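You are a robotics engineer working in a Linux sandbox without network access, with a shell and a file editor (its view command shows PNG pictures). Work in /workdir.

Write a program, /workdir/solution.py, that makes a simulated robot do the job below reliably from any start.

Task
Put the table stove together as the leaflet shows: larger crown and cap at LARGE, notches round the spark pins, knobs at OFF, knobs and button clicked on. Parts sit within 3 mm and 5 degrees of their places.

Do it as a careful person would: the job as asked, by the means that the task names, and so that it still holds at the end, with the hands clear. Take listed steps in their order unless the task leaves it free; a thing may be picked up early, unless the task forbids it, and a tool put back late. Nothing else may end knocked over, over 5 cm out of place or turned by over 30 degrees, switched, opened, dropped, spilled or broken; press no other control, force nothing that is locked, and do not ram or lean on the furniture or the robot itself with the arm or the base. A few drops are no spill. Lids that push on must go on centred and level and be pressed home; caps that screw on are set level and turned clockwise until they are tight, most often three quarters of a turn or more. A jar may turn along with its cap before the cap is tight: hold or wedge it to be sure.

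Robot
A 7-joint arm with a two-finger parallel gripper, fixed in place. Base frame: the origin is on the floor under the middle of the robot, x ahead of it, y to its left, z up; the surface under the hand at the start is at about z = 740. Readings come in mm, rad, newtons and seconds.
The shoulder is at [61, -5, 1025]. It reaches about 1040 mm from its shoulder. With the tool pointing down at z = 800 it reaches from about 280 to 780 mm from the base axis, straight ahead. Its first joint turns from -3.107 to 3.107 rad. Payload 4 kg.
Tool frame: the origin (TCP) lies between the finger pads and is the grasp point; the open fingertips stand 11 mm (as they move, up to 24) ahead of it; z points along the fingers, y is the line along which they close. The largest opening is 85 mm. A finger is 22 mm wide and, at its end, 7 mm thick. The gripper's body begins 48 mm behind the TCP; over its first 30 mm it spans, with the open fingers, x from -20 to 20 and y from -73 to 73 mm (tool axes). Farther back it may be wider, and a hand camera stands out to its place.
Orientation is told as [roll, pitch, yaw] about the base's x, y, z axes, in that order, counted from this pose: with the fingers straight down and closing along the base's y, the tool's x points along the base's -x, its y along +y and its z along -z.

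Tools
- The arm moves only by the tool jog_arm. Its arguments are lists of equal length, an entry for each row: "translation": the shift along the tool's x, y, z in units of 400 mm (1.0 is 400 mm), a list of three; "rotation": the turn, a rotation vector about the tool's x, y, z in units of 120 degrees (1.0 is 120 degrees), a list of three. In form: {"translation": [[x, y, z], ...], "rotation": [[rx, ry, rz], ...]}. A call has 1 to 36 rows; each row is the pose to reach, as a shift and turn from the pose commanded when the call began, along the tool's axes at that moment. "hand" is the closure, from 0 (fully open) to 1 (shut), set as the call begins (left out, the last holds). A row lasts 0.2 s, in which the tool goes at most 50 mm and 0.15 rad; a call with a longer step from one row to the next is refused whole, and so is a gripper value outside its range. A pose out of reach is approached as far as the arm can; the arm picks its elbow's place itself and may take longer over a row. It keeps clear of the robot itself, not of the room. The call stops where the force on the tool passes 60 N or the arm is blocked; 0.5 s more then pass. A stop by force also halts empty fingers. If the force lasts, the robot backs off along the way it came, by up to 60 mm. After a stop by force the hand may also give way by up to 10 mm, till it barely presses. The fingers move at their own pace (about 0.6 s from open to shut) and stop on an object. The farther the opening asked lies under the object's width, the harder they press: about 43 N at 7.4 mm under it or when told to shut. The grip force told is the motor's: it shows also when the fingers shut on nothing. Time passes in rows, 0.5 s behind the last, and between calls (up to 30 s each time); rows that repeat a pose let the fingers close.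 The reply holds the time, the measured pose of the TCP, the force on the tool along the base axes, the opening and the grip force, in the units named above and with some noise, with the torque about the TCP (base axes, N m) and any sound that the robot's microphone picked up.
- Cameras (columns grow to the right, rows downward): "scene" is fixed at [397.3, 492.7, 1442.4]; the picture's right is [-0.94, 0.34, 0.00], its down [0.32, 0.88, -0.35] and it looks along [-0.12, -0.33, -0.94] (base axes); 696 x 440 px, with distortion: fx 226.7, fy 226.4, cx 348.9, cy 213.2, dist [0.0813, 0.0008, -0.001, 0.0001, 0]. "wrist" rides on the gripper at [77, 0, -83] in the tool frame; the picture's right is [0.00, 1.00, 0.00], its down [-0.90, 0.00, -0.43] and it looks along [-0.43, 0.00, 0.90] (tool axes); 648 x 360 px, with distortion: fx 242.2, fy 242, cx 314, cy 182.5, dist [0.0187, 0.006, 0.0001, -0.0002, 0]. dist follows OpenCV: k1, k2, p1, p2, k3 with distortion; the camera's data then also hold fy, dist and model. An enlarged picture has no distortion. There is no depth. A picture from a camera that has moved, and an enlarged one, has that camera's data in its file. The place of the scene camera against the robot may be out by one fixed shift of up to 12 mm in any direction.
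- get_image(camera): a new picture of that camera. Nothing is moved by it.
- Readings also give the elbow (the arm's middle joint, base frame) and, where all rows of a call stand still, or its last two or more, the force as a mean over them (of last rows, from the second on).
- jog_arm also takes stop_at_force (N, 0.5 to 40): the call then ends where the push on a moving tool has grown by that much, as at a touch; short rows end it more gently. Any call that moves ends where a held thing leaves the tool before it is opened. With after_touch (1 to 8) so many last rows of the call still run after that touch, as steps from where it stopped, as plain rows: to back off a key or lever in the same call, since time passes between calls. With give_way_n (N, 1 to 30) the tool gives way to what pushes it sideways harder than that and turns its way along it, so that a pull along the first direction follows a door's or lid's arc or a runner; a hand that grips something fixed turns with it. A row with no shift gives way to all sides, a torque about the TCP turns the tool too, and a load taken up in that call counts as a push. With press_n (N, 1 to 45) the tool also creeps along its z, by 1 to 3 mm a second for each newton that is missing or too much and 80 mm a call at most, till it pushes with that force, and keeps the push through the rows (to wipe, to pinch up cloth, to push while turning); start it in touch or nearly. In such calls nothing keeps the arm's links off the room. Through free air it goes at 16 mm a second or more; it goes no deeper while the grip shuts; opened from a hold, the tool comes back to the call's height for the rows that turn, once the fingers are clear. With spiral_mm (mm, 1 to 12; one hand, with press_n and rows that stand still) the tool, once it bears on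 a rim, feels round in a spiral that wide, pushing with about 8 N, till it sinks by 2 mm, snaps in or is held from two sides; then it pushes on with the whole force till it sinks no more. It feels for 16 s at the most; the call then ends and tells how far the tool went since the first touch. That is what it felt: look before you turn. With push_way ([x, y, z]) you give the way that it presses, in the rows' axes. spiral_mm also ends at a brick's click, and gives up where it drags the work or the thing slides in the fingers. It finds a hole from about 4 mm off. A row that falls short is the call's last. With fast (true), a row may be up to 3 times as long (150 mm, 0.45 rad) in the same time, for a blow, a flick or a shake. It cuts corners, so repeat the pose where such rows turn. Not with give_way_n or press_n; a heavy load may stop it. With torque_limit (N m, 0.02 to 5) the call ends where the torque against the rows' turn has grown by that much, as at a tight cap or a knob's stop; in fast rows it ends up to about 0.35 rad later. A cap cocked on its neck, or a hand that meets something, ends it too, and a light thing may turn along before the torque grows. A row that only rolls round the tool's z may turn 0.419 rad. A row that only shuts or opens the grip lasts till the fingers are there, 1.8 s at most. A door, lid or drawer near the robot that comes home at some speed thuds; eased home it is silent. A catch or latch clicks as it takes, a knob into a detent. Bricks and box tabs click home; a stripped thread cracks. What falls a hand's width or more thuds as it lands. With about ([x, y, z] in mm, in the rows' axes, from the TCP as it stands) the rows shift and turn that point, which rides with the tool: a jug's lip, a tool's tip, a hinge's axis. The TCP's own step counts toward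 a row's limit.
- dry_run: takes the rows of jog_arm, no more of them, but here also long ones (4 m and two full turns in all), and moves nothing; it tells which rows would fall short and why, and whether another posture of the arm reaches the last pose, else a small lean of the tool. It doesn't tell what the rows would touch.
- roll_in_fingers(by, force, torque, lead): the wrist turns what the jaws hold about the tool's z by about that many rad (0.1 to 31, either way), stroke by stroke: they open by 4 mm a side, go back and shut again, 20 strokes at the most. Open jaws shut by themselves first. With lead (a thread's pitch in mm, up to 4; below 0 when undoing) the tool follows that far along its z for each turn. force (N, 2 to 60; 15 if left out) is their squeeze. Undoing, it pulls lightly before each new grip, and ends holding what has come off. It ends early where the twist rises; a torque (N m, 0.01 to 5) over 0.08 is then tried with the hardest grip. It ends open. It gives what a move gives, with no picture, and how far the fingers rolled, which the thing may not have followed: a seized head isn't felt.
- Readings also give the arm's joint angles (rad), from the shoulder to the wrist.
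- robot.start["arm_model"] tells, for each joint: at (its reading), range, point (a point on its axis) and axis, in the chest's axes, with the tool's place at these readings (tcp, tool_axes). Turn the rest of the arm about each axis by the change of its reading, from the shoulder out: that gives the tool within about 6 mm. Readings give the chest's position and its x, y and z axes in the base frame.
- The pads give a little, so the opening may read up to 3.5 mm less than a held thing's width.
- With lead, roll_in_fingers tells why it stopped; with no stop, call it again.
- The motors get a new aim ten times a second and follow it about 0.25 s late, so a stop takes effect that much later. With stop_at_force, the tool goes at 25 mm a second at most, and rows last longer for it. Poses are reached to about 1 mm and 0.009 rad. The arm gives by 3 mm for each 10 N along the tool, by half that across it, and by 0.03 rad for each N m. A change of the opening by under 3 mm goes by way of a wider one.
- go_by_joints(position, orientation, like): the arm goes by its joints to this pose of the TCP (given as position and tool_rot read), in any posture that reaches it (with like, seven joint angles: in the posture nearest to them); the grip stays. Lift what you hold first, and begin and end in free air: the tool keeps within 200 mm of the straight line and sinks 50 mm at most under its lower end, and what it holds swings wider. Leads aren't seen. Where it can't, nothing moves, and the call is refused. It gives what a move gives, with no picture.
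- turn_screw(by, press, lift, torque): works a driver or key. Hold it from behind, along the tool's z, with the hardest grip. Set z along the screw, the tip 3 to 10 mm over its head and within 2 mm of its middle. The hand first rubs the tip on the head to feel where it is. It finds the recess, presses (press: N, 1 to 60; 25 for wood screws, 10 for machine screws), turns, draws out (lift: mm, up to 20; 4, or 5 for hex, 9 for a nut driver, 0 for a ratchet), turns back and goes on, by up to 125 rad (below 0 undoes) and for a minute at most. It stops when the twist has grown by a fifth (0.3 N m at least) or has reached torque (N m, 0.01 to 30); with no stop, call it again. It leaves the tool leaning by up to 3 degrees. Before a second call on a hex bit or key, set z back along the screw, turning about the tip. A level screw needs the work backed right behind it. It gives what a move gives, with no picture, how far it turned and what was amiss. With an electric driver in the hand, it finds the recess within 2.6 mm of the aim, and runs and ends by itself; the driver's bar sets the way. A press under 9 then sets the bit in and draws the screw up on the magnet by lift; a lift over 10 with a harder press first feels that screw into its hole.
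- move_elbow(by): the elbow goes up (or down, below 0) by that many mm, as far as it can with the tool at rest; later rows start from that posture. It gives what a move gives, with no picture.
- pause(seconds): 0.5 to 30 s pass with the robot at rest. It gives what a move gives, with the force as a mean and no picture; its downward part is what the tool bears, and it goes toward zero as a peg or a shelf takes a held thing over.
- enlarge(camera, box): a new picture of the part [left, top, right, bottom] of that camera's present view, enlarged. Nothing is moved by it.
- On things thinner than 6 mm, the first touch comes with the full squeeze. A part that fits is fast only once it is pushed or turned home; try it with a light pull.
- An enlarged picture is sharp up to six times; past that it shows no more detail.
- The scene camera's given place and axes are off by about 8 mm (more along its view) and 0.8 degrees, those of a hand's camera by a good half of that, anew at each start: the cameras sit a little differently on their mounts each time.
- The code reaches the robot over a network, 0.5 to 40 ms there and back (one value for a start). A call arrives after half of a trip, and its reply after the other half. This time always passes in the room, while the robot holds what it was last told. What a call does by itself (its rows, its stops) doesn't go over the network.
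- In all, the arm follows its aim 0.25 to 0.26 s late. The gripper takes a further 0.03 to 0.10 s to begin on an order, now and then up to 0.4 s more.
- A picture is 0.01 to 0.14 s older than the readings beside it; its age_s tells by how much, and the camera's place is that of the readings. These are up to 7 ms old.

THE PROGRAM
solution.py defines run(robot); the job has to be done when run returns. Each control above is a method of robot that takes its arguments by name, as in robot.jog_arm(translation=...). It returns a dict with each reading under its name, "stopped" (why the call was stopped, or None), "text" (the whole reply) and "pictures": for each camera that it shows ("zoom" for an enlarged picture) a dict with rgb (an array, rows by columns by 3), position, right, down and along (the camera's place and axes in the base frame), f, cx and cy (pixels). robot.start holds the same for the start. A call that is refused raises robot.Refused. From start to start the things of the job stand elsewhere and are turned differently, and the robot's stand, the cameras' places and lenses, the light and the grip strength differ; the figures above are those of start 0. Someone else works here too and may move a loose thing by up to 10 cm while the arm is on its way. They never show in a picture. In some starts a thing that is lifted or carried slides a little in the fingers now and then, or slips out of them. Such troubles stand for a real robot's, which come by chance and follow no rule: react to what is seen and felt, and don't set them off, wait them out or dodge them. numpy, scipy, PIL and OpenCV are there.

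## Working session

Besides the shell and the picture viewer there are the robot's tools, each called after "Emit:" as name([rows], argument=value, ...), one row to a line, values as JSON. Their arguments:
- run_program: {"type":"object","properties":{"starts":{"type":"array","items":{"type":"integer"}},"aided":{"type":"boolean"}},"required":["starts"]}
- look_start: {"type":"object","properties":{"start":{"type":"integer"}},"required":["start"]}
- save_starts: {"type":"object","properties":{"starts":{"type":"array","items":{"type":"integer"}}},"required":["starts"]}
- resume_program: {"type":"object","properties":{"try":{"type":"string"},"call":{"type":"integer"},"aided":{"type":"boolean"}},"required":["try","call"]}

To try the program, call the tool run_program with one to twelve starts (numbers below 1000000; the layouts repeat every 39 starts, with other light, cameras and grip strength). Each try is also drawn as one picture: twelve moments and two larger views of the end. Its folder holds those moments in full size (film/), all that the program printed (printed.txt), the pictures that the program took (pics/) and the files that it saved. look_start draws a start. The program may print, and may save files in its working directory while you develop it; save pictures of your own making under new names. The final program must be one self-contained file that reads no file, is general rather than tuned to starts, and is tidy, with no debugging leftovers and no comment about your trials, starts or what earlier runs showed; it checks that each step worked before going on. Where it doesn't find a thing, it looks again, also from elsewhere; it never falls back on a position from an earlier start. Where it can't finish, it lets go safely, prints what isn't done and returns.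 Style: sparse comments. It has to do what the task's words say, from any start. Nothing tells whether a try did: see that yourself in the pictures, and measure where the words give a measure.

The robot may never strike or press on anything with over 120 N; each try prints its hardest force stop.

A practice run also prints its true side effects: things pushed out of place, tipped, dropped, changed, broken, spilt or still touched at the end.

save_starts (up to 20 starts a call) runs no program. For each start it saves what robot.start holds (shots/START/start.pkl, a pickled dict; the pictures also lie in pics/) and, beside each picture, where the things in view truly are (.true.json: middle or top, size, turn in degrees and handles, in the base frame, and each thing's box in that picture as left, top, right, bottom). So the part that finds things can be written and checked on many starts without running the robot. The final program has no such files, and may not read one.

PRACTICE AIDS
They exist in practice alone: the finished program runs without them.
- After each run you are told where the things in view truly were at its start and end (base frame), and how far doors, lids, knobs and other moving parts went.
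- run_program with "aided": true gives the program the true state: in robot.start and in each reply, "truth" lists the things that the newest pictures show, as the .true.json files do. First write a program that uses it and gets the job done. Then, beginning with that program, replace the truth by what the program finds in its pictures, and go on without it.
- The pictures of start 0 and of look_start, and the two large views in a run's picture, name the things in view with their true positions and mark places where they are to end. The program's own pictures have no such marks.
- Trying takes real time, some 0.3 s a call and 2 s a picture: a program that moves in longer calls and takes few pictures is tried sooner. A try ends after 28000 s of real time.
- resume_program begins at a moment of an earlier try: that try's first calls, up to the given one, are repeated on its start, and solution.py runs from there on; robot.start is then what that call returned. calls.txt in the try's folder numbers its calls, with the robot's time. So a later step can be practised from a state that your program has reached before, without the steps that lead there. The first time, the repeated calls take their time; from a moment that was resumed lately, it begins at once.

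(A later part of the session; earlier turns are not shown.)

```bash
cd /workdir && cp -r src old/src_043 && cat src/a_arm.py src/c_stove.py
```

```text
"""Puts the table stove together: drip pans, crowns, caps, pan supports, bezels, knobs, button.

Lengths are in mm and angles in rad. A pose is a 4 x 4 matrix in the base frame. A part's frame
lies in the middle of its underside; the stove's lies on its top plate, with y toward the back.
"""
import itertools
import math

import cv2
import numpy as np
from scipy.optimize import least_squares
from scipy.spatial.transform import Rotation


class Trouble(Exception):
    """A step did not go as planned, and may be tried again."""


class Stuck(Exception):
    """The job cannot go on."""


# ---------------------------------------------------------------- geometry

def wrap(angle, period=2 * math.pi):
    return (angle + period / 2) % period - period / 2


def length(vector):
    return float(np.linalg.norm(vector))


def shift(x=0.0, y=0.0, z=0.0):
    pose = np.eye(4)
    pose[:3, 3] = x, y, z
    return pose


def turn(x=0.0, y=0.0, z=0.0):
    pose = np.eye(4)
    pose[:3, :3] = cv2.Rodrigues(np.array([x, y, z], float))[0]
    return pose


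def step(six):
    return shift(*six[:3]) @ turn(*six[3:6])


def difference(a, b):
    """Shift and rotation vector that lead from pose a to pose b, in a's axes."""
    d = np.linalg.inv(a) @ b
    return np.r_[d[:3, 3], Rotation.from_matrix(d[:3, :3]).as_rotvec()]


def extent(change):
    """How far a shift and turn moves the rim of a part."""
    return length(change * [1, 1, 1, 40, 40, 40])


def carry(pose, points):
    return np.asarray(points, float) @ pose[:3, :3].T + pose[:3, 3]


def carry_each(poses, points):
    poses = np.asarray(poses)
    return points @ poses[:, :3, :3].transpose(0, 2, 1) + poses[:, None, :3, 3]


def local(pose, points):
    return (np.asarray(points, float) - pose[:3, 3]) @ pose[:3, :3]


def heading(pose):
    return math.atan2(pose[1, 0], pose[0, 0])


def lean(pose):
    return math.acos(np.clip(pose[2, 2], -1, 1))


def raised(pose, height):
    return shift(z=height) @ pose


def circle(radius, z, count=48):
    angles = np.arange(count) * 2 * math.pi / count
    return np.c_[radius * np.cos(angles), radius * np.sin(angles), np.full(count, float(z))]


def box(xs, ys, zs):
    return np.array(list(itertools.product(xs, ys, zs)), float)


class Block:
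    """An upright obstacle with rounded corners, hollow if it has a wall."""

    def __init__(self, pose, half, top, rounding=None, wall=None):
        self.pose, self.half, self.top, self.wall = pose, np.broadcast_to(half, 2), top, wall
        self.rounding = min(self.half) if rounding is None else rounding

    def offsets(self, points):
        """How far the points are beside it, and how high over it."""
        points = local(self.pose, points)
        x, y = (np.abs(points[..., k]) - self.half[k] + self.rounding for k in (0, 1))
        side = np.hypot(np.maximum(x, 0), np.maximum(y, 0)) + np.minimum(np.maximum(x, y), 0) - self.rounding
        if self.wall:
            side = np.maximum(side, -side - self.wall)
        return side, points[..., 2] - self.top

    def gap(self, points):
        """How far the points are from it. Heights are known better, and so count more."""
        side, height = self.offsets(points)
        return np.maximum(side, 2.5 * height)


# ---------------------------------------------------------------- arm

SHOULDER = np.array([60.0, 0.0, 1024.8])
UPPER_ARM, FOREARM, HAND = 420.8, 314.3, 309.6
NEAREST, FARTHEST = 253.0, 724.0
DOWN = turn(x=math.pi)
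CAMERA = np.array([77.0, 0.0, -83.0])
FULL_OPENING = 85.0


def fingertip(opening):
    """How far the fingertips stand ahead of the TCP."""
    return math.sqrt(57.15 ** 2 - (opening / 2 - 4.9) ** 2) - 32.04


def hand_points(width, opening):
    """Points on the hand's surface in the tool frame, open around a thing of that width."""
    y, z = opening / 2, fingertip(width)
    side = np.r_[box(np.linspace(-11, 11, 5), (y, y + 3.5, y + 7), (z,)),
                 box((-11, 11), (y, y + 7), z - np.array([5, 10, 17, 25, 38])),
                 box((-8, -4, 0, 4, 8), (y + 14,), (z - 5,)), box((-8, 8), (y + 10,), (z - 3,)),
                 box((-8, 8), (y + 14,), (z - 20, z - 38)),
                 box((-20, 0, 20), (y, y + 16, y + 32), (z - 42,)), box((-20, 20), (0, 37, 73), (-60,)),
                 box((60, 100), (0, 20), (-65, -115)), box((-65,), (0, 20), (-85, -130)), box((80,), (25,), (-160,))]
    return np.concatenate([side, side * [1, -1, 1]] + [circle(48, z, 8) for z in (-75, -150, -230, -310)])


def wrist_of(tool):
    return tool[:3, 3] - HAND * tool[:3, 2] - SHOULDER


def azimuth(point):
    return math.atan2(point[1] - SHOULDER[1], point[0] - SHOULDER[0])


def posture(tool):
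    """Joint angles with the elbow up."""
    wrist = wrist_of(tool)
    span = length(wrist)
    swing = math.atan2(wrist[1], wrist[0])
    bend = math.acos(np.clip((span ** 2 - UPPER_ARM ** 2 - FOREARM ** 2) / (2 * UPPER_ARM * FOREARM), -1, 1))
    lift = math.acos(wrist[2] / span) - math.atan2(FOREARM * math.sin(bend), UPPER_ARM + FOREARM * math.cos(bend))
    m = turn(y=-lift - bend) @ turn(z=-swing) @ tool @ turn(z=math.pi)
    return np.array([swing, lift, 0.0, bend, -math.atan2(m[1, 2], m[0, 2]),
                     math.acos(np.clip(m[2, 2], -1, 1)), -math.atan2(m[2, 1], -m[2, 0])])


def reach_at(height):
    """How near and how far out the wrist may be at that height over the shoulder.

    The upper arm keeps leaning forward: past the upright, the shoulder would wind itself up.
    """
    elbow = UPPER_ARM * np.array([math.sin(0.13), math.cos(0.13)])
    near = max(math.sqrt(max(NEAREST ** 2 - height ** 2, 0)),
               elbow[0] + math.sqrt(max(FOREARM ** 2 - (elbow[1] - height) ** 2, 0)))
    return near, math.sqrt(max(FARTHEST ** 2 - height ** 2, 0))


def wrist_bend(tool):
    """How far the hand is bent down from the forearm. Near 0 the wrist may flip over."""
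    q = posture(tool)
    return q[5] * math.cos(q[4])


def reachable(tool, bend=0.17):
    wrist = wrist_of(tool)
    near, far = reach_at(wrist[2])
    if not near <= length(wrist[:2]) <= far:
        return False
    q = posture(tool)
    return wrist_bend(tool) > bend and abs(q[4]) < 1.3 and q[5] < 1.97 and abs(q[6]) < 2.65


def within_reach(tool):
    """The pose, moved toward or away from the robot as far as the reach and the wrist demand."""
    wrist = wrist_of(tool)
    near, far = reach_at(wrist[2])
    radius = length(wrist[:2])
    way = 1 if wrist_bend(tool) < 1 else -1
    for allowed in np.clip(np.clip(radius, near - 5, far + 5) + way * np.arange(0, 100, 3), near - 5, far + 5):
        moved = shift(*wrist[:2] * (allowed / radius - 1)) @ tool
        if wrist_bend(moved) > 0.15 and posture(moved)[5] < 1.99:
            break
    return moved


def spin_and_tilt(tool):
    """The tool's turn about the vertical, counted from outward, and its tilt in its own axes."""
    axis = np.cross([0, 0, -1], tool[:3, 2])
    tilt = axis / max(length(axis), 1e-9) * math.acos(np.clip(-tool[2, 2], -1, 1))
    plumb = turn(*-tilt) @ tool
    return wrap(heading(plumb) - azimuth(tool[:3, 3])), tilt @ plumb[:3, :3]


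class Arm:
    """Moves the tool to poses in the base frame.

    Rows count from the commanded pose, which no reading tells and which the arm meets only to
    about a millimetre, so it is tracked here with a Kalman filter.
    """
    GIVE = np.array([0.15, 0.15, 0.3])      # mm for each newton along the tool's axes
    SCATTER = np.diag([0.6 ** 2] * 3 + [0.002 ** 2] * 3)

    def __init__(self, robot):
        self.robot = robot
        self.sounds = []
        self.read(robot.start)
        self.forget()

    def read(self, reply):
        self.pose = shift(*reply['position'])
        self.pose[:3, :3] = Rotation.from_euler('xyz', reply['tool_rot']).as_matrix() @ np.diag([-1, 1, -1])
        self.joints, self.elbow = np.array(reply['joint angles']), np.array(reply['elbow'])
        self.opening = reply['opening']
        self.force = np.array(reply['contact_force'])
        self.stopped = reply.get('stopped')
        self.short = 'out of reach' in reply['text']
        self.sounds += str(reply.get('heard', '')).replace(',', ' ').split()

    def twisted(self):
        """Whether the arm has left the posture for which the moves are planned."""
        across = np.cross([0, 0, 1], wrist_of(self.pose))
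        return (self.short or self.joints[1] < -0.1 or self.joints[5] < 0
                or abs((self.elbow - SHOULDER) @ across) > 200 * length(across))

    def forget(self):
        self.aim, self.doubt = self.pose.copy(), self.SCATTER.copy()

    def track(self, aim):
        way = aim[:3, 3] - self.aim[:3, 3]
        moved = np.abs(difference(self.aim, aim)).max() > 1e-6
        self.aim = aim
        if not moved or length(self.force) > 8:
            return
        spread = np.eye(6)
        spread[:3, 3:] = np.cross(way, np.eye(3))
        self.doubt = spread @ self.doubt @ spread.T + self.SCATTER * (0.01 + length(way) / 1000)
        gain = self.doubt @ np.linalg.inv(self.doubt + self.SCATTER)
        error = difference(aim, self.pose).reshape(2, 3) @ aim[:3, :3].T
        change = gain @ error.ravel()
        self.aim = aim @ step((change.reshape(2, 3) @ aim[:3, :3]).ravel())
        self.doubt = self.doubt - gain @ self.doubt

    def follow(self, poses, **options):
        """Runs through the poses; returns whether the last one was reached."""
        while poses:
            rows = np.array([difference(self.aim, pose) for pose in poses[:36]])
            rows /= [400] * 3 + [math.radians(120)] * 3
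            count = max(1, np.cumprod(np.abs(rows).max(1) < 0.99).sum())
            self.read(self.robot.jog_arm(translation=rows[:count, :3].tolist(),
                                         rotation=rows[:count, 3:].tolist(), **options))
            if self.stopped or self.short or 'press_n' in options:
                self.forget()
                return False
            self.track(poses[count - 1])
            poses = poses[count:]
        return True

    def line(self, goal, pace=35.0, rest=0, **options):
        way = difference(self.aim, goal)
        count = max(1, math.ceil(length(way[:3]) / pace), math.ceil(length(way[3:]) / 0.12))
        poses = [self.aim @ step(way * k / count) for k in range(1, count + 1)]
        return self.follow(poses + poses[-1:] * rest, **options)

    def route(self, goals, pace=36.0):
        """Poses on a way through the goals that never turns the wrist through its stop."""
        poses, start = [], self.aim
        spin, tilt = spin_and_tilt(start)
        spin = self.joints[6] + wrap(spin - self.joints[6])
        for goal in goals:
            goal_spin, goal_tilt = spin_and_tilt(goal)
            span = length((goal - start)[:3, 3]) + 300 * (abs(goal_spin - spin) + length(goal_tilt - tilt))
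            for t in np.linspace(0, 1, 2 + int(span / 4)):
                point = start[:3, 3] * (1 - t) + goal[:3, 3] * t
                facing = azimuth(point) + spin * (1 - t) + goal_spin * t
                poses.append(within_reach(shift(*point) @ turn(z=facing) @ DOWN
                                          @ turn(*tilt * (1 - t) + goal_tilt * t)))
            start, spin, tilt = goal, goal_spin, goal_tilt
        rows = [self.aim]
        for pose, following in zip(poses, poses[1:]):
            way = difference(rows[-1], following)
            if max(length(way[:3]), 300 * length(way[3:])) > pace:
                rows.append(pose)
        return rows[1:] + poses[-1:]

    def sweep(self, goals):
        """Goes through free air by way of the goals."""
        rows = self.route(goals)
        if not self.follow(rows + rows[-1:]):
            raise Trouble(f'the arm was stopped on its way: {self.stopped or "out of reach"}')
        if length(self.force) > 15:
            raise Trouble('the hand has met something')

    def press(self, force, rows=8, way=np.zeros(3), **options):
        """Pushes straight down, and goes the way meanwhile."""
        self.follow([shift(*way * k / rows) @ self.aim for k in range(1, rows + 1)],
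                    press_n=force, push_way=(-self.aim[2, :3]).tolist(), **options)

    def ease_off(self):
        """Takes back most of a push: as far as the arm has given way to it, so that nothing is lifted."""
        if self.force[2] > 6:
            self.line(self.aim @ shift(*0.85 * self.GIVE * (self.force @ self.aim[:3, :3])), rest=1)
            self.forget()

    def settle(self, goal):
        """Goes to the goal by the joints, into the posture with the elbow up."""
        angles = Rotation.from_matrix(goal[:3, :3] @ np.diag([-1, 1, -1])).as_euler('xyz')
        try:
            self.read(self.robot.go_by_joints(position=goal[:3, 3].tolist(), orientation=angles.tolist(),
                                              like=posture(goal).tolist()))
        except self.robot.Refused as refusal:
            raise Trouble(f'the arm finds no way: {refusal}') from refusal
        self.forget()

    def grip(self, opening):
        self.follow([self.aim] * 4, hand=float(np.clip(1 - opening / FULL_OPENING, 0, 1)))


# ---------------------------------------------------------------- the stove

STOVE_HEIGHT = 54.6
FOOT_RINGS = box((-191, -29, 29, 191), (-61, 101), (0,))
RING = Shape([np.r_[circle(9.5, 0), circle(9.5, 4)]])
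BURNER_X, BURNER_Y, CONTROL_Y = 110.0, 20.0, -107.0


def ring_places(view, middle):
    """Where the view shows something like the black rings for the supports' feet."""
    plan = Plan(view, middle + [0, 0, 2], 520)
    outer, inner = circle(10, 0), circle(5.5, 0)
    outward = np.exp(1j * np.arctan2(outer[:, 1], outer[:, 0]))
    field = plan.gradient()
    score = np.minimum(plan.match(field, outer, outward), plan.match(field, inner, -outward))
    return np.array([pose[:3, 3] - [0, 0, 2] for pose in plan.poses([score], [0], 0.45, 24)]).reshape(-1, 3)


def stove_from_rings(places):
    """The stove's pose that explains most places, at least five, and these places by their rings."""
    best, most = (None, []), 4.0
    for a, b in itertools.permutations(places, 2):
        for i, j in itertools.combinations(FOOT_RINGS, 2):
            scale = length(b - a) / length(j - i)
            if length(j - i) < 100 or abs(scale - 1) > 0.08:
                continue
            facing = math.atan2(*(b - a)[1::-1]) - math.atan2(*(j - i)[1::-1])
            pose = shift(*(a + b) / 2) @ turn(z=facing) @ shift(*-scale * (i + j) / 2)
            misses = np.linalg.norm(carry(pose, scale * FOOT_RINGS)[:, None] - places, axis=2)
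            count = np.sum((misses.min(1) < 8) * (1 - misses.min(1) / 100))
            if count > most and pose[:2, 1] @ (pose[:2, 3] - SHOULDER[:2]) > 0:
                pairs = [(ring, places[row.argmin()]) for ring, row in zip(FOOT_RINGS, misses) if row.min() < 8]
                best, most = (pose, pairs), count
    return best


def ring_sightings(view, pairs):
    """For each ring that shows near its place: the view, its middle on the stove and its pixel."""
    fits = [(ring, Fit(RING, shift(*place), [view], [4, 4, 0, 0, 0, 0], 3.5)) for ring, place in pairs]
    return [(view, ring + [0, 0, 2], view.project(carry(fit.pose, [0, 0, 2])))
            for ring, fit in fits if fit.score > 0.85 and fit.sight > 0.95]


def calibrate(views, stove):
    """The camera's mounting error and the stove's pose from the rings in the views, or None."""
    def placed(x):
        return stove @ shift(*x[6:9]) @ turn(z=x[9])

    def misses(x):
        mount, pose = step(x), placed(x)
        return np.concatenate([view.project(carry(pose, point), view.given @ mount) - pixel
                               for view, point, pixel in sightings])

    x = np.zeros(10)
    matches = [stove_from_rings(ring_places(view, stove[:3, 3]))[1] for view in views]
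    for _ in range(2):
        sightings = [entry for view, pairs in zip(views, matches) for entry in ring_sightings(view, pairs)]
        if len(sightings) < 18:
            return None
        x = least_squares(misses, x, loss='soft_l1', f_scale=0.3, x_scale=[1] * 3 + [0.003] * 3 + [1] * 3 + [0.003]).x
        for view in views:
            view.remount(x[:6])
        matches = [list(zip(FOOT_RINGS, carry(placed(x), FOOT_RINGS)))] * len(views)
    return (x[:6], placed(x)) if np.median(np.abs(misses(x))) < 0.3 else None


def large_side(views, stove):
    """The side of the stove, -1 or 1, on which the burner has the wider bore."""
    def fit(side, radius):
        burner = stove @ shift(side * BURNER_X, BURNER_Y)
        return Fit(Shape(lines=[ring_line(radius, 16, 0)]), burner, views, [0.3, 0.3, 0, 0, 0, 0], 1.0).score
    return max((-1, 1), key=lambda side: fit(side, 15.5) + fit(-side, 11.5))
```

```bash
cd /workdir && cat src/b_view.py
```

```text
# ---------------------------------------------------------------- pictures

# Weights of red, green and blue, and an offset, that make a thing of this colour stand out dark.
GREY, BLACK, RED = (0, 1, 0, 0), (1.4, 0, -0.4, 0), (-1, 1, 0, 140)


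def finger_solids(opening):
    """Convex pieces of the two fingers in the tool frame."""
    y, z = opening / 2, fingertip(opening)
    pieces = [np.r_[box((-11, 11), (y, y + 7), (z, z - 38)), box((-8, 8), (y + 14,), (z - 5, z - 38))],
              np.r_[box((-11, 11), (y, y + 14), (z - 36,)), box((-20, 20), (y - 2, y + 32), (z - 42, z - 60))],
              np.r_[box((-20, 20), (y - 2, y + 32), (z - 58,)), box((-20, 20), (0, 73), (-60, -85))]]
    return [piece * [1, side, 1] for piece in pieces for side in (1, -1)]


class View:
    """A picture of the wrist camera, with the camera's pose corrected by its mounting error."""

    def __init__(self, picture, mount, tool, opening):
        self.rgb = np.ascontiguousarray(picture['rgb'])
        self.images = {}
        self.grey = self.image(GREY)
        u, _, v = np.linalg.svd(np.array([picture['right'], picture['down'], picture['along']], float).T)
        self.given = shift(*picture['position'])
        self.given[:3, :3] = u @ v
        self.focal = np.array([picture['f'], picture.get('fy', picture['f'])])
        self.centre = np.array([picture['cx'], picture['cy']]) - 0.5
        self.distortion = picture.get('dist')
        self.size = np.array(self.grey.shape[::-1])
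        self.tool, self.opening = tool, opening
        self.remount(mount)

    def image(self, colour):
        if colour not in self.images:
            mixed = np.maximum(self.rgb @ np.float32(colour[:3]) + colour[3], 0)
            self.images[colour] = cv2.GaussianBlur(mixed, (0, 0), 0.7)
        return self.images[colour]

    def gradient(self, colour, scale):
        """The direction of the brightness gradient over about a millimetre, fading where it is weak."""
        if (colour, scale) not in self.images:
            soft = cv2.GaussianBlur(np.log(self.image(colour) + 25), (0, 0), max(scale, 1))
            field = np.dstack(np.gradient(soft)[::-1]) * max(scale, 1)
            self.images[colour, scale] = field / np.sqrt((field ** 2).sum(2, keepdims=True) + 0.025 ** 2)
        return self.images[colour, scale]

    def remount(self, mount):
        self.camera = self.given @ step(mount)
        self.eye = self.camera[:3, 3]
        self.clear = np.zeros(self.grey.shape, np.uint8)
        self.clear[2:-2, 2:-2] = 1
        for piece in finger_solids(self.opening):
            self.hide(carry(self.tool, piece + 0.7 * np.sign(piece - piece.mean(0))))

    def hide(self, solid):
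        hull = cv2.convexHull(np.clip(self.project(solid), -2e4, 2e4).astype(np.int32))
        cv2.fillConvexPoly(self.clear, hull, 0)

    def project(self, points, camera=None):
        d = local(self.camera if camera is None else camera, points)
        xy = d[..., :2] / np.maximum(d[..., 2:], 1.0)
        if self.distortion is not None:
            k1, k2, p1, p2 = self.distortion[:4]
            x, y = xy[..., 0], xy[..., 1]
            r2 = np.minimum(x * x + y * y, 4.0)
            grow = 1 + k1 * r2 + k2 * r2 * r2 + 2 * p1 * y + 2 * p2 * x
            xy = np.stack([x * grow + p2 * r2, y * grow + p1 * r2], -1)
        return xy * self.focal + self.centre

    def scale(self, point):
        """Pixels for a millimetre at the point."""
        return self.focal[0] / max(local(self.camera, point)[2], 1.0)

    def covers(self, point, other, radius):
        """Whether the other point lies, in the picture, within that radius of the point."""
        return length(self.project(point) - self.project(other)) < radius * self.scale(point)

    def pick(self, image, pixels):
        flat = np.clip(pixels, -9, 9e3).astype(np.float32).reshape(-1, pixels.shape[-2], 2)
        return cv2.remap(image, flat, None, cv2.INTER_LINEAR).reshape(pixels.shape[:-1] + image.shape[2:])

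    def sees(self, pixels):
        return self.pick(self.clear, pixels) > 0

    def brightness(self, points):
        pixels = self.project(points)
        values = self.pick(self.grey, pixels)[self.sees(pixels)]
        return np.median(values) + 10 if len(values) else math.nan


class Plan:
    """A view redrawn as seen from straight above, true to scale at one height."""

    def __init__(self, view, middle, half, grain=1.5, colour=GREY):
        self.view, self.grain = view, grain
        ticks = np.arange(-half, half + grain / 2, grain)
        x, y = np.meshgrid(ticks, ticks)
        self.points = np.stack([x, y, 0 * x], -1) + middle
        pixels = view.project(self.points)
        blur = 0.4 * grain * view.scale(np.asarray(middle))
        self.grey = view.pick(cv2.GaussianBlur(view.image(colour), (0, 0), blur), pixels)
        self.clear = cv2.erode(view.sees(pixels).astype(np.uint8), np.ones((3, 3)))

    def gradient(self):
        """The direction of the brightness gradient as a complex number, fading where it is weak."""
        soft = cv2.GaussianBlur(np.log(self.grey + 25), (0, 0), 1.0)
        field = (np.gradient(soft, axis=1) + 1j * np.gradient(soft, axis=0)) * self.clear
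        return field / np.sqrt(np.abs(field) ** 2 + 0.04 ** 2)

    def match(self, field, points, directions):
        """For each place, how well the field agrees with the directions at the points around it."""
        cells = np.round(points[:, :2] / self.grain).astype(int)
        half = np.abs(cells).max()
        kernel = np.zeros((2 * half + 1, 2 * half + 1), complex)
        np.add.at(kernel, (cells[:, 1] + half, cells[:, 0] + half), directions / len(points))
        return sum(cv2.filter2D(part(field).astype(np.float32), -1, part(kernel).astype(np.float32),
                                borderType=cv2.BORDER_CONSTANT) for part in (np.real, np.imag) if part(kernel).any())

    def poses(self, scores, angles, least, count):
        """The best few places and turns, from a map of scores for each of the angles."""
        score, best = np.max(scores, 0), np.argmax(scores, 0)
        size = 2 * int(12 / self.grain) + 1
        tops = np.argwhere((score >= cv2.dilate(score, np.ones((size, size)))) & (score > least))
        return [shift(*self.points[cell]) @ turn(z=angles[best[cell]])
                for cell in sorted(map(tuple, tops), key=lambda cell: -score[cell])[:count]]


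def outline(solid, flat, most):
    """Points evenly round a solid whose corners show at flat, the directions outward there, and its sides."""
    order = cv2.convexHull(flat.astype(np.float32), returnPoints=False)[:, 0]
    corners, flat = solid[order], flat[order]
    sides = np.roll(flat, -1, 0) - flat
    spans = np.maximum(np.linalg.norm(sides, axis=1), 1e-6)
    outward = sides[:, ::-1] * [1, -1] / spans[:, None]
    count = int(np.clip(spans.sum() / 3, 24, most))
    distances = (np.arange(count) + 0.5) / count * spans.sum()
    along = np.interp(distances, np.r_[0, spans.cumsum()], np.arange(len(spans) + 1))
    i, t = along.astype(int), (along % 1)[:, None]
    return corners[i] * (1 - t) + np.roll(corners, -1, 0)[i] * t, outward[i], (outward, (outward * flat).sum(1))


class Shape:
    """What a thing looks like: convex solids that stand out dark, lines on it and a bore through it.

    A line is points, directions across it and a sign: 1 where it gets lighter along these
    directions, 0 where that depends on the light. The solids' outlines have such a sign too.
    From below, the lines under it show instead. A bore is a radius and a height.
    """
    SHIFTS = box(np.arange(-15, 16, 1.5), np.arange(-15, 16, 1.5), (0,))

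    def __init__(self, solids=(), lines=(), colour=GREY, bore=None, under=(), sign=1):
        self.solids, self.lines, self.under = list(solids), list(lines), list(under)
        self.colour, self.bore, self.sign = colour, bore, sign
        self.corners = np.concatenate(self.solids + [line[0] for line in self.lines])

    def lines_from(self, eye):
        if not self.bore:
            return self.under if self.under and eye[2] < 0 else self.lines
        points, across, sign = ring_line(self.bore[0], 0, -1, 96)
        points[:, 2] = self.bore[1] * (((eye - points) * across).sum(1) > 0)
        return self.lines + [(points, across, sign)]

    def edges(self, view, pose):
        """Points on the edges in sight, their pixels, the directions across them and their signs."""
        found = []
        hulls = []
        for solid in self.solids:
            pixels = view.project(carry(pose, solid))
            points, outward, hull = outline(solid, pixels, 400 / (1 + len(self.solids) // 3))
            found.append([points, outward, np.full(len(points), self.sign)])
            hulls.append(hull)
        for k, entry in enumerate(found if len(found) > 1 else ()):
            pixels = view.project(carry(pose, entry[0]))
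            bare = np.all([(pixels @ outward.T - offset).max(1) > 1.5
                           for j, (outward, offset) in enumerate(hulls) if j != k], 0)
            found[k] = [column[bare] for column in entry]
        for points, across, sign in self.lines_from(local(pose, view.eye)):
            tangent = np.cross([0, 0, 1], across)
            pixels = view.project(carry(pose, np.stack([points, points + 0.1 * tangent, points + 0.1 * across])))
            normal = (pixels[1] - pixels[0])[:, ::-1] * [1, -1]
            normal *= np.sign((normal * (pixels[2] - pixels[0])).sum(1))[:, None]
            normal /= np.maximum(np.linalg.norm(normal, axis=1), 1e-9)[:, None]
            found.append([points, normal, np.full(len(points), sign)])
        points, across, signs = (np.concatenate(column) for column in zip(*found))
        pixels = view.project(carry(pose, points))
        seen = view.sees(pixels + 2 * across) & view.sees(pixels - 2 * across)
        return points[seen], pixels[seen], across[seen], signs[seen], seen.mean()

    def aligned(self, views, pose):
        """A score, and the pose shifted to where the edges best meet those of the views."""
        score, normal, pull = 0.0, 0.01 * np.eye(3), np.zeros(3)
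        for view in views:
            _, pixels, across, signs, _ = self.edges(view, pose)
            if len(signs):
                scale, few = view.scale(pose[:3, 3]), slice(None, None, 1 + len(signs) // 100)
                shifted = pixels[few] + scale * self.SHIFTS[:, None, :2]
                field = view.pick(view.gradient(self.colour, round(scale)), shifted)
                along = (field * across[few]).sum(2)
                scores = np.where(signs[few] == 0, np.abs(along), along * signs[few]).mean(1)
                ray = (pose[:3, 3] - view.eye) / length(pose[:3, 3] - view.eye)
                sideways = np.eye(3) - np.outer(ray, ray)
                score += scores.max()
                normal += sideways
                pull += sideways @ view.camera[:3, :3] @ self.SHIFTS[scores.argmax()]
        return score, shift(*np.linalg.solve(normal, pull)) @ pose


def ring_line(radius, z, sign, count=48, gap=0.0):
    points = circle(radius, z, count)
    points = points[np.abs(np.arctan2(points[:, 1], points[:, 0])) >= gap]
    return points, points * [1, 1, 0] / radius, sign


def straight_line(start, end, across, count):
    t = (np.arange(count)[:, None] + 0.5) / count
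    return np.array(start) * (1 - t) + np.array(end) * t, np.tile(np.array(across, float), (count, 1)), 1


def edge_offsets(view, colour, pixels, across, signs, span):
    """How far the picture's edges lie from the pixels, and how distinct they are (0 to 1)."""
    stride = max(0.5, span / 10)
    offsets = np.arange(-round(span / stride) - 2, round(span / stride) + 3) * stride
    profile = view.pick(view.image(colour), pixels[:, None] + offsets[:, None] * across[:, None])
    slopes = (profile[:, 2:] - profile[:, :-2]) / (2 * stride)
    slopes = np.where(signs[:, None] == 0, np.abs(slopes), slopes * signs[:, None])
    middle = slopes[:, 1:-1]
    crests = np.where((middle >= slopes[:, :-2]) & (middle >= slopes[:, 2:]), middle, 0)
    crests *= np.clip(110 / (profile[:, 2:-2] + 18), 1, 4)      # in the dark, a small step counts for more
    i = (crests * (1 - 0.5 * (offsets[2:-2] / offsets[-2]) ** 2)).argmax(1)
    k = np.arange(len(i))
    before, best, after = slopes[k, i], slopes[k, i + 1], slopes[k, i + 2]
    fine = np.clip(0.5 * (before - after) / np.minimum(before - 2 * best + after, -1e-6), -0.5, 0.5)
    return offsets[i + 2] + fine * stride, np.clip((crests[k, i] - 1.5) / 4, 0, 1)


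class Fit:
    """The pose at which a shape's edges lie on those in the views.

    slack tells how far the pose may be from the guess, as shifts and turns in the axes, a frame on
    the shape. Dark outlines look a little larger or smaller than they are, by swell pixels. Each
    view but the last may be out by some tenths of a millimetre.
    """

    def __init__(self, shape, guess, views, slack, search=4.0, swell=None, axes=np.eye(4)):
        def placed(state):
            return guess @ axes @ step(state) @ np.linalg.inv(axes)

        spreads = np.r_[slack, 0.4 * (swell is None), [0.3, 0.3] * (len(views) - 1), 0, 0]
        weights = np.maximum(spreads, 1e-5) ** -2
        prior = np.zeros(len(spreads))
        prior[6] = swell or 0.0
        state, nudges = prior.copy(), np.diag([0.01] * 3 + [1e-4] * 3)
        self.scores, self.sight = [0.0], 0.0
        for reach in (1.0, 1.0, 0.6, 0.35, 0.2, 0.0, 0.0):
            pose, rows, sights = placed(state), [], []
            for k, view in enumerate(views):
                points, pixels, across, signs, sight = shape.edges(view, pose)
                if len(points) < 8:
                    continue
                scale, drift = view.scale(pose[:3, 3]), slice(7 + 2 * k, 9 + 2 * k)
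                span = max(reach * search * scale, 1.5, 0.5 * scale)
                offsets, distinct = edge_offsets(view, shape.colour, pixels + scale * state[drift], across, signs, span)
                moved = view.project(np.stack([carry(placed(state[:6] + nudge), points) for nudge in nudges]))
                jacobian = np.zeros((len(points), len(state)))
                jacobian[:, :6] = ((moved - pixels) * across).sum(2).T / nudges.diagonal()
                jacobian[:, 6], jacobian[:, drift] = signs, scale * across
                rows.append((jacobian, offsets - state[6] * signs, distinct, span))
                sights.append(sight)
            if not rows:
                break
            change = np.zeros(len(state))
            for narrow in (1.2, 0.8, 0.55, 0.55):
                normal, pull, self.scores = np.diag(weights), weights * (prior - state), []
                for jacobian, offsets, distinct, span in rows:
                    miss = offsets - jacobian @ change
                    trust = distinct * np.clip(1 - (miss / (narrow * span)) ** 2, 0, 1) ** 2
                    trust *= min(1.0, 60 / len(trust)) / (0.25 * span) ** 2
                    normal += jacobian.T @ (jacobian * trust[:, None])
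                    pull += jacobian.T @ (offsets * trust)
                    self.scores.append(np.mean(distinct * (np.abs(miss) < 0.45 * span)))
                change = np.linalg.solve(normal, pull)
            state += change
            self.sight = max(sights)
        self.pose, self.swell, self.change = placed(state), state[6], state[:6]
        self.score = float(np.mean(self.scores))


def plainest(fits, margin=0.08):
    """The first of the fits that is about as good as the best."""
    best = max(fit.score for fit in fits)
    return next(fit for fit in fits if fit.score >= best - margin)


class Eye:
    """The wrist camera."""
    RAY = 0.17      # the line of sight that is used, off the tool's z: clear of the fingers

    def __init__(self, arm):
        self.arm = arm
        self.mount = np.zeros(6)
        picture = arm.robot.get_image(camera='wrist')['pictures']['wrist']
        self.wide = View(picture, self.mount, arm.pose, arm.opening)
        self.in_tool = np.linalg.inv(arm.pose) @ self.wide.given

    def picture(self, points=None, margin=10.0):
        """A new picture, enlarged around the points if there are any."""
        if points is None:
            picture = self.arm.robot.get_image(camera='wrist')['pictures']['wrist']
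        else:
            camera = self.arm.pose @ self.in_tool @ step(self.mount)
            pixels = self.wide.project(points, camera)
            border = margin * self.wide.focal[0] / length(points.mean(0) - camera[:3, 3])
            size = np.clip(np.ptp(pixels, axis=0) + 2 * border, self.wide.size / 6, self.wide.size)
            corner = np.clip((pixels.min(0) + pixels.max(0) - size) / 2, 0, self.wide.size - size)
            frame = [int(value) for value in np.r_[corner, corner + size]]
            picture = self.arm.robot.enlarge(camera='wrist', box=frame)['pictures']['zoom']
        given = View(picture, self.mount, self.arm.pose, self.arm.opening).given
        return View(picture, self.mount, given @ np.linalg.inv(self.in_tool), self.arm.opening)

    def viewpoints(self, target, distance, facing=None, slant=0.0):
        """Tool poses in reach that show the target, as nearly at this slant as can be."""
        facing = azimuth(target) if facing is None else facing
        for extra in sorted(np.arange(-0.8, 0.81, 0.08), key=abs):
            tool = turn(z=facing) @ DOWN @ turn(y=self.RAY + slant + extra)
            ray = np.array([-math.sin(self.RAY), 0, math.cos(self.RAY)])
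            tool[:3, 3] = target - carry(tool, CAMERA + distance * ray)
            if reachable(tool, bend=0.42):
                yield tool
```

```bash
cd /workdir && cat src/d_parts.py
```

```text
# ---------------------------------------------------------------- the parts

def lathe(*profile, count=72):
    return np.concatenate([circle(radius, z, count) for radius, z in profile])


def quarters(points):
    return [carry(turn(z=k * math.pi / 2), points) for k in range(4)]


def polar(radii, degrees, z):
    return np.array([[r * math.cos(a), r * math.sin(a), z] for r in radii for a in np.radians(degrees)])


def joined(lines):
    return tuple(np.concatenate([line[k] for line in lines]) for k in (0, 1)) + (lines[0][2],)


def turned_line(line, angle):
    return carry(turn(z=angle), line[0]), carry(turn(z=angle), line[1]), line[2]


class Part:
    """A part at a pose: one that was seen there, or the seat where one belongs."""

    def __init__(self, kind, pose, score=0.0, views=()):
        self.kind, self.pose, self.score, self.views = kind, pose, score, list(views)

    @property
    def place(self):
        return self.pose[:3, 3]

    @property
    def middle(self):
        return carry(self.pose, [0, 0, self.kind.height / 2])

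    def apart(self, pose):
        return length((self.pose - pose)[:2, 3])

    @property
    def toppled(self):
        return self.shape is not self.kind.shape

    @property
    def shape(self):
        return self.kind.shape_at(self.pose)

    def corners(self):
        return carry(self.pose, self.shape.corners)

    def top(self):
        return shift(*self.middle[:2], self.corners()[:, 2].max())

    def blocks(self):
        return [Block(self.top(), self.kind.radius, 0)] if self.toppled else self.kind.blocks(self.pose)


class Hold:
    """A way to grip a part: the tool in the part's frame, with a point of the part between the pads.

    On the pads, that point is in the middle of their ends, or so far aside and behind them.
    Where the fingers cannot follow the part into its seat, they let go of it that short of it.
    """

    def __init__(self, width, point, facing=0.0, tilt=0.0, roll=0.0, cost=0.0, short=0.0, on_pad=(0.0, 0.0)):
        self.width, self.cost, self.short = width, cost + 12 * abs(tilt), short
        self.axes = shift(*point) @ turn(z=facing)
        self.tool = self.axes @ DOWN @ turn(y=tilt) @ turn(x=roll) @ shift(-on_pad[0], 0, on_pad[1] - fingertip(width))
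        self.release = self


def holds_across(width, low, facings, tilts, lowest=1.5, cost=0.0):
    """Holds through a part's axis, with the tips that low and their corners no lower than lowest."""
    return [Hold(width, (0, 0, max(low, lowest + 11 * abs(math.sin(tilt)))), facing, tilt, cost=cost)
            for facing in facings for tilt in tilts]


def righting_holds(width, waist, shape):
    """Holds from the side or from below, each with a slant of the hand at which the part is let go.

    The part then leans by the difference, and tips onto its underside if that is small enough.
    """
    holds = []
    for tilt, slant in itertools.product(np.arange(-3.0, 3.2, 0.14), (1.15, 0.9, 0.6, -0.6)):
        leaning = abs(tilt - slant)
        if tilt * slant > 0 and abs(tilt) > 0.4:
            height = -carry(turn(y=tilt - slant), shape.corners - [0, 0, waist])[:, 2].min()
            for on_pad, cost in (((0, 7), 0), ((0, 3), 4), ((7, 3), 8), ((-7, 3), 8), ((8, 1), 14), ((-8, 1), 14)):
                cost += 120 * max(0, leaning - 0.4)
                holds.append(Hold(width, (0, 0, waist), 0, tilt, cost=cost, on_pad=on_pad))
                holds[-1].release = Hold(width, (0, 0, height), 0, slant, on_pad=on_pad)
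    return holds


ALL_ROUND = np.radians(np.arange(0, 360, 10))
TOPPLED = 0.95          # a part that leans more is set upright before it is fitted
LEANS = [turn(*axis) for angle, count in ((0, 1), (0.33, 6), (0.72, 10), (1.2, 16), (1.57, 18), (1.95, 16),
                                          (2.35, 12), (2.75, 6), (math.pi, 1)) for axis in circle(angle, 0, count)]
TILTS = (0.0, 0.15, -0.15, 0.3, -0.3, 0.45, -0.45, 0.6, -0.6, 0.75)


class Kind:
    """A kind of part. Its outlines find it from afar, its shape measures it from near."""
    period = 0.0            # the turn after which it looks the same; 0 if round
    contrast = 1.6          # how much lighter than its dark points its light points are at least
    plain = 0.45            # the least score of a fit in its seat
    grain = 1.5
    clicks = False
    covered = False         # whether another part goes on top of it
    felt = False            # whether its height in the seat has to be felt, as a picture does not tell it
    thin = False            # whether, seen edge-on, it looks like any bar or rim
    perch = 0.0             # how high over the tray it is kept
    sway = 0.01             # how far it may roll between the fingers
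    swing = 0.08            # how far it may swing between them, where its looks can tell
    toppled = None          # its shape on its side or upside down
    slopes = (1.57, 2.0, 2.4)   # the leans at which it is looked for when it lies astray
    spins = (0.0,)          # the turns about its axis that change that shape

    def shape_at(self, pose):
        return self.toppled if self.toppled and lean(pose) > TOPPLED else self.shape

    def faces(self):
        """What shows best of it in its seat."""
        return [self.shape]

    def turns(self):
        return np.arange(0, 6.28, self.period) if self.period else ALL_ROUND

    def blocks(self, pose):
        return [Block(pose, self.radius, self.height)]

    def tone(self, view, pose):
        return view.brightness(carry(pose, self.light)) / view.brightness(carry(pose, self.dark))

    def turned_as_seen(self, view, pose):
        return pose

    def shows(self, views, fit, sight):
        """Whether the views show enough of the part, as it was fitted, to tell it by."""
        eyes = local(fit.pose, [view.eye for view in views])
        return fit.sight > sight and (not self.thin or any(abs(eye[2]) > 0.25 * length(eye) for eye in eyes))

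    def matches(self, view, middle, half, count, outlines, angles):
        """Poses near the middle, at its height, where the view shows something like one of the outlines."""
        plan = Plan(view, middle, half, self.grain, self.shape.colour)
        field = plan.gradient()

        def match(points, across, sign):
            directions = across[:, 0] + 1j * across[:, 1]
            if sign:
                return plan.match(field, points, directions * sign)
            return plan.match(field ** 2 / (np.abs(field) + 1e-6), points, directions ** 2)

        return [pose for line in outlines
                for pose in plan.poses([match(*turned_line(line, angle)) for angle in angles], angles, 0.25, count)]

    def guesses(self, view, middle, half, count):
        level = self.outlines[0][0][0, 2]
        angles = np.arange(0, self.period, 0.06) if 0 < self.period < math.pi else [0.0]
        poses = self.matches(view, middle + [0, 0, level], half, count, self.outlines, angles)
        return [raised(pose, -level) for pose in poses]

    def hints(self, view, middle, half):
        """The places at the middle's height in a wide view that are worth a closer look."""
        fits = [self.recognise([view], guess) for guess in self.guesses(view, middle + [0, 0, self.perch], half, 5)]
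        return [Part(self, fit.pose, fit.score) for fit in fits if fit.score > 0.55 and fit.sight > 0.7]

    def stray_hints(self, view, middle, half):
        """The same for a part that may lean or stand on edge, or lie on the stove or on other parts."""
        fits = [Fit(self.rough, guess, [view], [4, 4, 6, 0.15, 0.15, 0.06])
                for level in (0, 15, 30, 52, 64, 76) for guess in self.guesses(view, middle + [0, 0, level], half, 3)]
        centre = shift(z=self.height / 2)
        for angle, level in itertools.product(self.slopes, (0, 52)):
            lying = turn(y=angle) @ np.linalg.inv(centre)
            shape = self.shape_at(lying)
            body = carry(lying, shape.solids[0])
            points, outward, _ = outline(body, 2 * body[:, :2], 100)
            profile = points, np.c_[outward, 0 * outward[:, 0]], shape.sign
            poses = self.matches(view, middle + [0, 0, level - body[:, 2].min()], half, 4, [profile], ALL_ROUND)
            fits += [Fit(shape, pose @ lying, [view], [3, 3, 3, 0.15, 0.15, 0.15], 3, axes=centre) for pose in poses]
        return [Part(self, fit.pose, fit.score) for fit in fits if fit.score > 0.3 and self.shows([view], fit, 0.6)]

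    def refine(self, views, guess):
        """The fit of the shape close to the guess, with its score 0 if it looks wrong."""
        if lean(guess) < TOPPLED:
            guess = self.turned_as_seen(views[0], guess)
        shape = self.shape_at(guess)
        fit = Fit(shape, guess, views, [1, 1, 2, 0.05, 0.05, 0.05], 1.5)
        toned = shape is self.toppled or self.tone(views[0], fit.pose) >= self.contrast
        if not (toned and self.shows(views, fit, 0.5)):
            fit.score = 0.0
        return fit

    def recognise(self, views, guess):
        fit = Fit(self.rough, guess, views, [4, 4, 1.5, 0.03, 0.03, 0.06])
        return self.refine(views, fit.pose) if fit.score > 0.3 else fit

    def recognise_stray(self, views, guess):
        """Tries the guess as it is, then the likeliest of the ways in which the part may lean or lie."""
        middle = shift(*carry(guess, [0, 0, self.height / 2]))
        fits = [self.refine(views, guess)]
        leaning = [tilt for tilt in LEANS if lean(tilt) < TOPPLED]
        lying = [tilt @ turn(z=spin) for tilt in LEANS[len(leaning):] for spin in self.spins if self.toppled]
        for shape, tilts in ((self.rough, leaning), (self.toppled, lying)):
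            poses = [middle @ turn(z=heading(guess)) @ tilt @ shift(z=-self.height / 2) for tilt in tilts]
            for _, pose in sorted((shape.aligned(views, pose) for pose in poses), key=lambda entry: -entry[0])[:17]:
                for search in np.clip(self.radius / np.array([7, 14, 28]), 2, 6):
                    plumb = np.linalg.inv(pose) @ shift(*carry(pose, [0, 0, self.height / 2]))
                    pose = Fit(shape, pose, views, [search, search, 8, 0.15, 0.15, 0.15], search, axes=plumb).pose
                fits.append(self.refine(views, pose))
        return self.refine(views, plainest(fits, 0.03).pose)


class Pan(Kind):
    name, radius, height, sway, plain, covered = 'drip pan', 57.0, 14.0, 0.1, 0.35, True
    shape = rough = Shape([lathe((54.6, 0.4), (56.8, 13.5))], colour=BLACK, bore=(28.7, 3.0))
    outlines, slopes = [ring_line(56.9, 13, 1, 96)], (0.45, 0.8)
    dark, light = lathe((37, 2), (46, 2), count=12), lathe((8, 0), (18, 0), count=8)
    holds = [Hold(5, (0, 52.9 * side, 6 + 6 * abs(tilt)), 0, tilt, -0.19 * side)
             for side in (1, -1) for tilt in TILTS[:7]]

    def blocks(self, pose):
        return [Block(pose, 57, 13.7, wall=6), Block(pose, 54, 3)]


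class Crown(Kind):
    period, height, contrast, covered = 2 * math.pi, 20.0, 1.15, True
    SLOTS = np.arange(30, 331, 15)

    def __init__(self, size, radius):
        self.name, self.radius = f'{size} crown', radius
        slot = [straight_line((radius - 3.3, 0.75 * s, 20), (radius - 0.5, 0.75 * s, 20), (0, s, 0), 3)
                for s in (1, -1)] + [straight_line((radius - 4, -0.3, 20), (radius - 4, 0.3, 20), (-1, 0, 0), 1)]
        recess = ring_line(17, 20, 1, 24)
        self.outlines = [joined([ring_line(radius, 20, sign, 64), (recess[0], -recess[1])]) for sign in (-1, 0)]
        self.rough = Shape(lines=[ring_line(radius, 20, 0, 64), ring_line(16, 20, 0, 32)])
        self.shape = Shape(lines=[joined([turned_line(line, a) for a in np.radians(self.SLOTS) for line in slot]),
                                  ring_line(radius, 20, 0, 72, gap=0.3), ring_line(16.5, 20, 0, 36)])
        neck = lathe((radius - 15.5, 0), (radius - 14.3, 1.2), (radius - 14.3, 8))
        self.toppled = Shape([lathe((radius, 8), (radius, 20)), neck], self.rough.lines, sign=0,
                             under=[ring_line(radius, 8, 0, 48, gap=0.3), ring_line(radius - 15.5, 0, 0, 96)])
        self.righting = righting_holds(2 * radius - 1.5, 14, self.toppled)
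        self.dark, self.light = polar([radius - 2], self.SLOTS, 20), polar([radius - 2], self.SLOTS + 7.5, 20)
        facings = [facing for facing in ALL_ROUND if abs(math.cos(facing)) > 0.6]
        self.holds = (holds_across(2 * radius - 1.5, 9.5, facings, TILTS, 3)
                      + holds_across(2 * radius - 1.5, 13.5, facings, TILTS[:3], 12, cost=6))

    def hints(self, view, middle, half):
        fits = [Fit(self.rough, guess, [view], [4, 4, 1.5, 0.03, 0.03, 0], 4)
                for guess in self.guesses(view, middle, half, 3)]
        return [Part(self, fit.pose, 0.8 * fit.score) for fit in fits if fit.score > 0.6 and fit.sight > 0.7]

    def turned_as_seen(self, view, pose):
        pixels = view.project(carry(pose, polar(self.radius - np.arange(1.2, 3.3), np.arange(360), 20)))
        ring = np.log(view.pick(view.grey, pixels).reshape(-1, 360).mean(0) + 10)
        slot = np.minimum(np.roll(ring, 6), np.roll(ring, -6)) - ring
        slot = np.clip(slot, 0, np.percentile(slot, 85))
        votes = sum(np.roll(slot, -angle) for angle in self.SLOTS)
        return pose @ turn(z=math.radians(np.argmax(votes + np.roll(votes, 1) + np.roll(votes, -1))))


class Cap(Kind):
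    height, plain, felt, thin = 11.2, 0.25, True, True
    SPIGOT = Shape(lines=[ring_line(14, 0, 0)])

    def __init__(self, size, radius):
        self.name, self.radius = f'{size} cap', radius
        self.shape = self.rough = Shape([lathe((radius, 4.5), (radius, 10.2), (radius - 1, 11.2))], colour=BLACK)
        self.toppled = Shape(self.shape.solids + [lathe((14, 0), (14, 4.5))], colour=BLACK, under=self.SPIGOT.lines)
        self.righting = righting_holds(2 * radius - 0.6, 7.5, self.toppled)
        self.outlines = [ring_line(radius, 9, sign, 64) for sign in (1, 0)]
        self.dark, self.light = lathe((8, 11), (20, 11), count=12), circle(radius + 9, 8, 24)
        self.holds = holds_across(2 * radius - 0.6, 4.5, [0], TILTS[:7], 2.5)

    def faces(self):
        return [Shape(lines=[ring_line(self.radius - 1, self.height, 0, 72)]), self.shape]

    def turned_as_seen(self, view, pose):
        """Upside down, its outline is the same, but the spigot shows."""
        flipped = pose @ shift(z=15.7) @ turn(x=math.pi)
        spigot = Fit(self.SPIGOT, flipped, [view], [0.5, 0.5, 0, 0, 0, 0], 2)
        return flipped if spigot.score > 0.25 else pose

    def tone(self, view, pose):
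        """Over a black drip pan, it is compared with the plate around that."""
        plate = view.brightness(carry(pose, circle(70, -15, 24)))
        return np.fmax(super().tone(view, pose), plate / view.brightness(carry(pose, self.dark)))


class Support(Kind):
    name, radius, height, period, grain, sway, slopes = 'pan support', 120.0, 46.1, math.pi / 2, 2.5, 0.03, ()
    shape = rough = Shape(quarters(box((77.3, 84.7), (-84, 84), (14.6, 23.1)))
                          + quarters(box((37.5, 84.5), (-2.7, 2.7), (38.8, 46.1)))
                          + quarters(box((77.3, 84.5), (-2.7, 2.7), (23.1, 38.8)))
                          + quarters(lathe((4.7, 0), (4.7, 15), count=12) + [81, 81, 0]), colour=BLACK)
    outlines = [joined([turned_line(straight_line((81 + 5 * s, -75, 19), (81 + 5 * s, 75, 19), (s, 0, 0), 30), a)
                        for s in (1, -1) for a in np.arange(4) * math.pi / 2])]
    dark = np.concatenate(quarters(box((81,), (-60, -30, 30, 60), (19,))))
    light = np.concatenate(quarters(box((64, 98), (-45, 45), (19,))))
    holds = [Hold(48, (0, 61 * side, 31.5), 0, tilt, cost=20 * abs(tilt), short=5 + 9 * abs(tilt))
             for side in (1, -1) for tilt in TILTS[:9]]

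    def blocks(self, pose):
        return [Block(pose, 85.5, 23.1, 4, 8.5)] + [Block(pose @ turn(z=angle) @ shift(61), (23.5, 3), 46.1)
                                                    for angle in self.turns()]


class Bezel(Kind):
    name, radius, height, contrast, perch, covered, thin = 'knob bezel', 20.3, 4.8, 0.0, 7.0, True, True
    outlines = [joined([ring_line(20.25, 4.8, 0, 72), ring_line(7.3, 4.8, 0, 32)])]
    shape = rough = Shape(lines=[ring_line(20.25, 4.8, 0, 96), ring_line(7.55, 4.8, 0, 36)])
    dark = light = circle(14, 4.8, 8)
    holds = ([Hold(40.5, (0, 0, -0.4), 0, tilt, short=1 + 11 * abs(tilt)) for tilt in TILTS[:3]]
             + holds_across(40.5, 0.4, [0], TILTS[:3], 0.4, cost=10))
    toppled = Shape([lathe((20.25, 0), (20.25, 4.8))], shape.lines, sign=0,
                    under=[ring_line(20.25, 0, 0, 96), ring_line(7.55, 0, 0, 36)])
    righting = righting_holds(40.5, 2.4, toppled)

    def refine(self, views, guess):
        """Its two faces are alike, so the one that is higher counts as its top."""
        flipped = guess @ shift(z=self.height) @ turn(x=math.pi)
        return super().refine(views, min(guess, flipped, key=lean))


class Knob(Kind):
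    name, radius, height, period, clicks = 'knob', 16.5, 25.0, 2 * math.pi, True
    rough = Shape([lathe((16.5, 0), (16.5, 13.4), (15.5, 14.4))], colour=BLACK)
    FIN = np.r_[box((-15.1, 15.1), (-3, 3), (14, 23.2)), box((-14, 14), (-4.2, 4.2), (14, 23.5)),
                box((-13.7, 13.7), (-3, 3), (25,))]
    POINTER = joined([straight_line((3.6, 1.35 * s, 25.2), (14, 1.35 * s, 25.2), (0, -s, 0), 20) for s in (1, -1)]
                     + [straight_line((x, -1, 25.2), (x, 1, 25.2), (s, 0, 0), 4) for x, s in ((2.95, 1), (14.6, -1))])
    shape = Shape(rough.solids + [FIN], [POINTER], BLACK)
    toppled = Shape(shape.solids, colour=BLACK, under=[ring_line(3.6, 0, 0, 24)])
    spins, righting = np.arange(4) * math.pi / 4, righting_holds(32.2, 7, toppled)
    outlines = [ring_line(16.5, 12, 1, 48)]
    dark, light = polar([10], range(60, 301, 30), 14), polar(range(5, 14, 2), [0], 25)
    holds = (holds_across(8.5, 15.5, [0, math.pi], TILTS[:5], 15.3)
             + holds_across(32.2, 5, ALL_ROUND, TILTS, 3, cost=15))

    def faces(self):
        return [Shape(lines=[self.POINTER])]

    def guesses(self, view, middle, half, count):
        """Also the poses that put the pointer on a white stroke with black beside and behind it."""
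        plan = Plan(view, middle + [0, 0, self.height], half, self.grain)
        tones, angles = np.log(plan.grey + 15), np.arange(24) * math.pi / 12
        strokes = [box(range(5, 14, 2), (y,), (0,)) for y in (0, 4, -4)] + [box(range(-12, 0, 2), (-2, 2), (0,))]
        scores = []
        for angle in angles:
            white, *black = (plan.match(tones, carry(turn(z=angle), stroke), np.ones(len(stroke)))
                             for stroke in strokes)
            scores.append((white - np.max(black, 0)) * plan.clear)
        marks = [raised(pose, -self.height) for pose in plan.poses(scores, angles, 0.35, count)]
        return super().guesses(view, middle, half, count) + marks

    def turned_as_seen(self, view, pose):
        def tones(degrees):
            points = polar(range(5, 14, 2), np.arange(0, 360, 2) + degrees, 25)
            return view.pick(view.grey, view.project(carry(pose, points))).reshape(-1, 180)
        mark = np.median(tones(0) - np.maximum(tones(25), tones(-25)), 0)
        return pose @ turn(z=math.radians(2 * np.argmax(sum(np.roll(mark, k) for k in range(-3, 4)))))


class Button(Kind):
    name, radius, height, contrast, clicks, swing = 'spark button', 9.0, 13.6, 1.9, True, 0.0
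    shape = rough = Shape([lathe((9, 0), (9, 12.3), (7.7, 13.6))], colour=RED)
    toppled = Shape(shape.solids, colour=RED, under=[ring_line(3.2, 0, 0, 24)])
    righting = righting_holds(18, 6.5, toppled)
    outlines = [ring_line(9, 10, 1, 32)]
    holds = holds_across(18, 3, [0], TILTS) + [Hold(18, (x, 0, 3 + 9 * abs(tilt)), 0, tilt, cost=5)
                                               for x in (-5, 5) for tilt in TILTS[:7]]

    def turned_as_seen(self, view, pose):
        """Upside down, its outline is the same, but the socket shows."""
        def redness(radius):
            pixels = view.project(carry(pose, circle(radius, self.height, 16)))
            return np.median(view.pick(view.rgb, pixels)[:, 0]) + 10.0

        flipped = pose @ shift(z=self.height) @ turn(x=math.pi)
        return flipped if redness(1.8) < 0.7 * redness(6.3) else pose

    def tone(self, view, pose):
        colours = view.pick(view.rgb, view.project(carry(pose, lathe((4, 13.6), (8.2, 12), count=12)))) + 10.0
        return np.percentile(colours[:, 0] / colours[:, 1:].max(1), 70)


PAN, SUPPORT, BEZEL, KNOB, BUTTON = Pan(), Support(), Bezel(), Knob(), Button()
CROWNS = {'large': Crown('large', 29.0), 'small': Crown('small', 25.0)}
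CAPS = {'large': Cap('large', 30.0), 'small': Cap('small', 26.0)}
KINDS = [PAN, *CROWNS.values(), *CAPS.values(), SUPPORT, BEZEL, KNOB, BUTTON]
```

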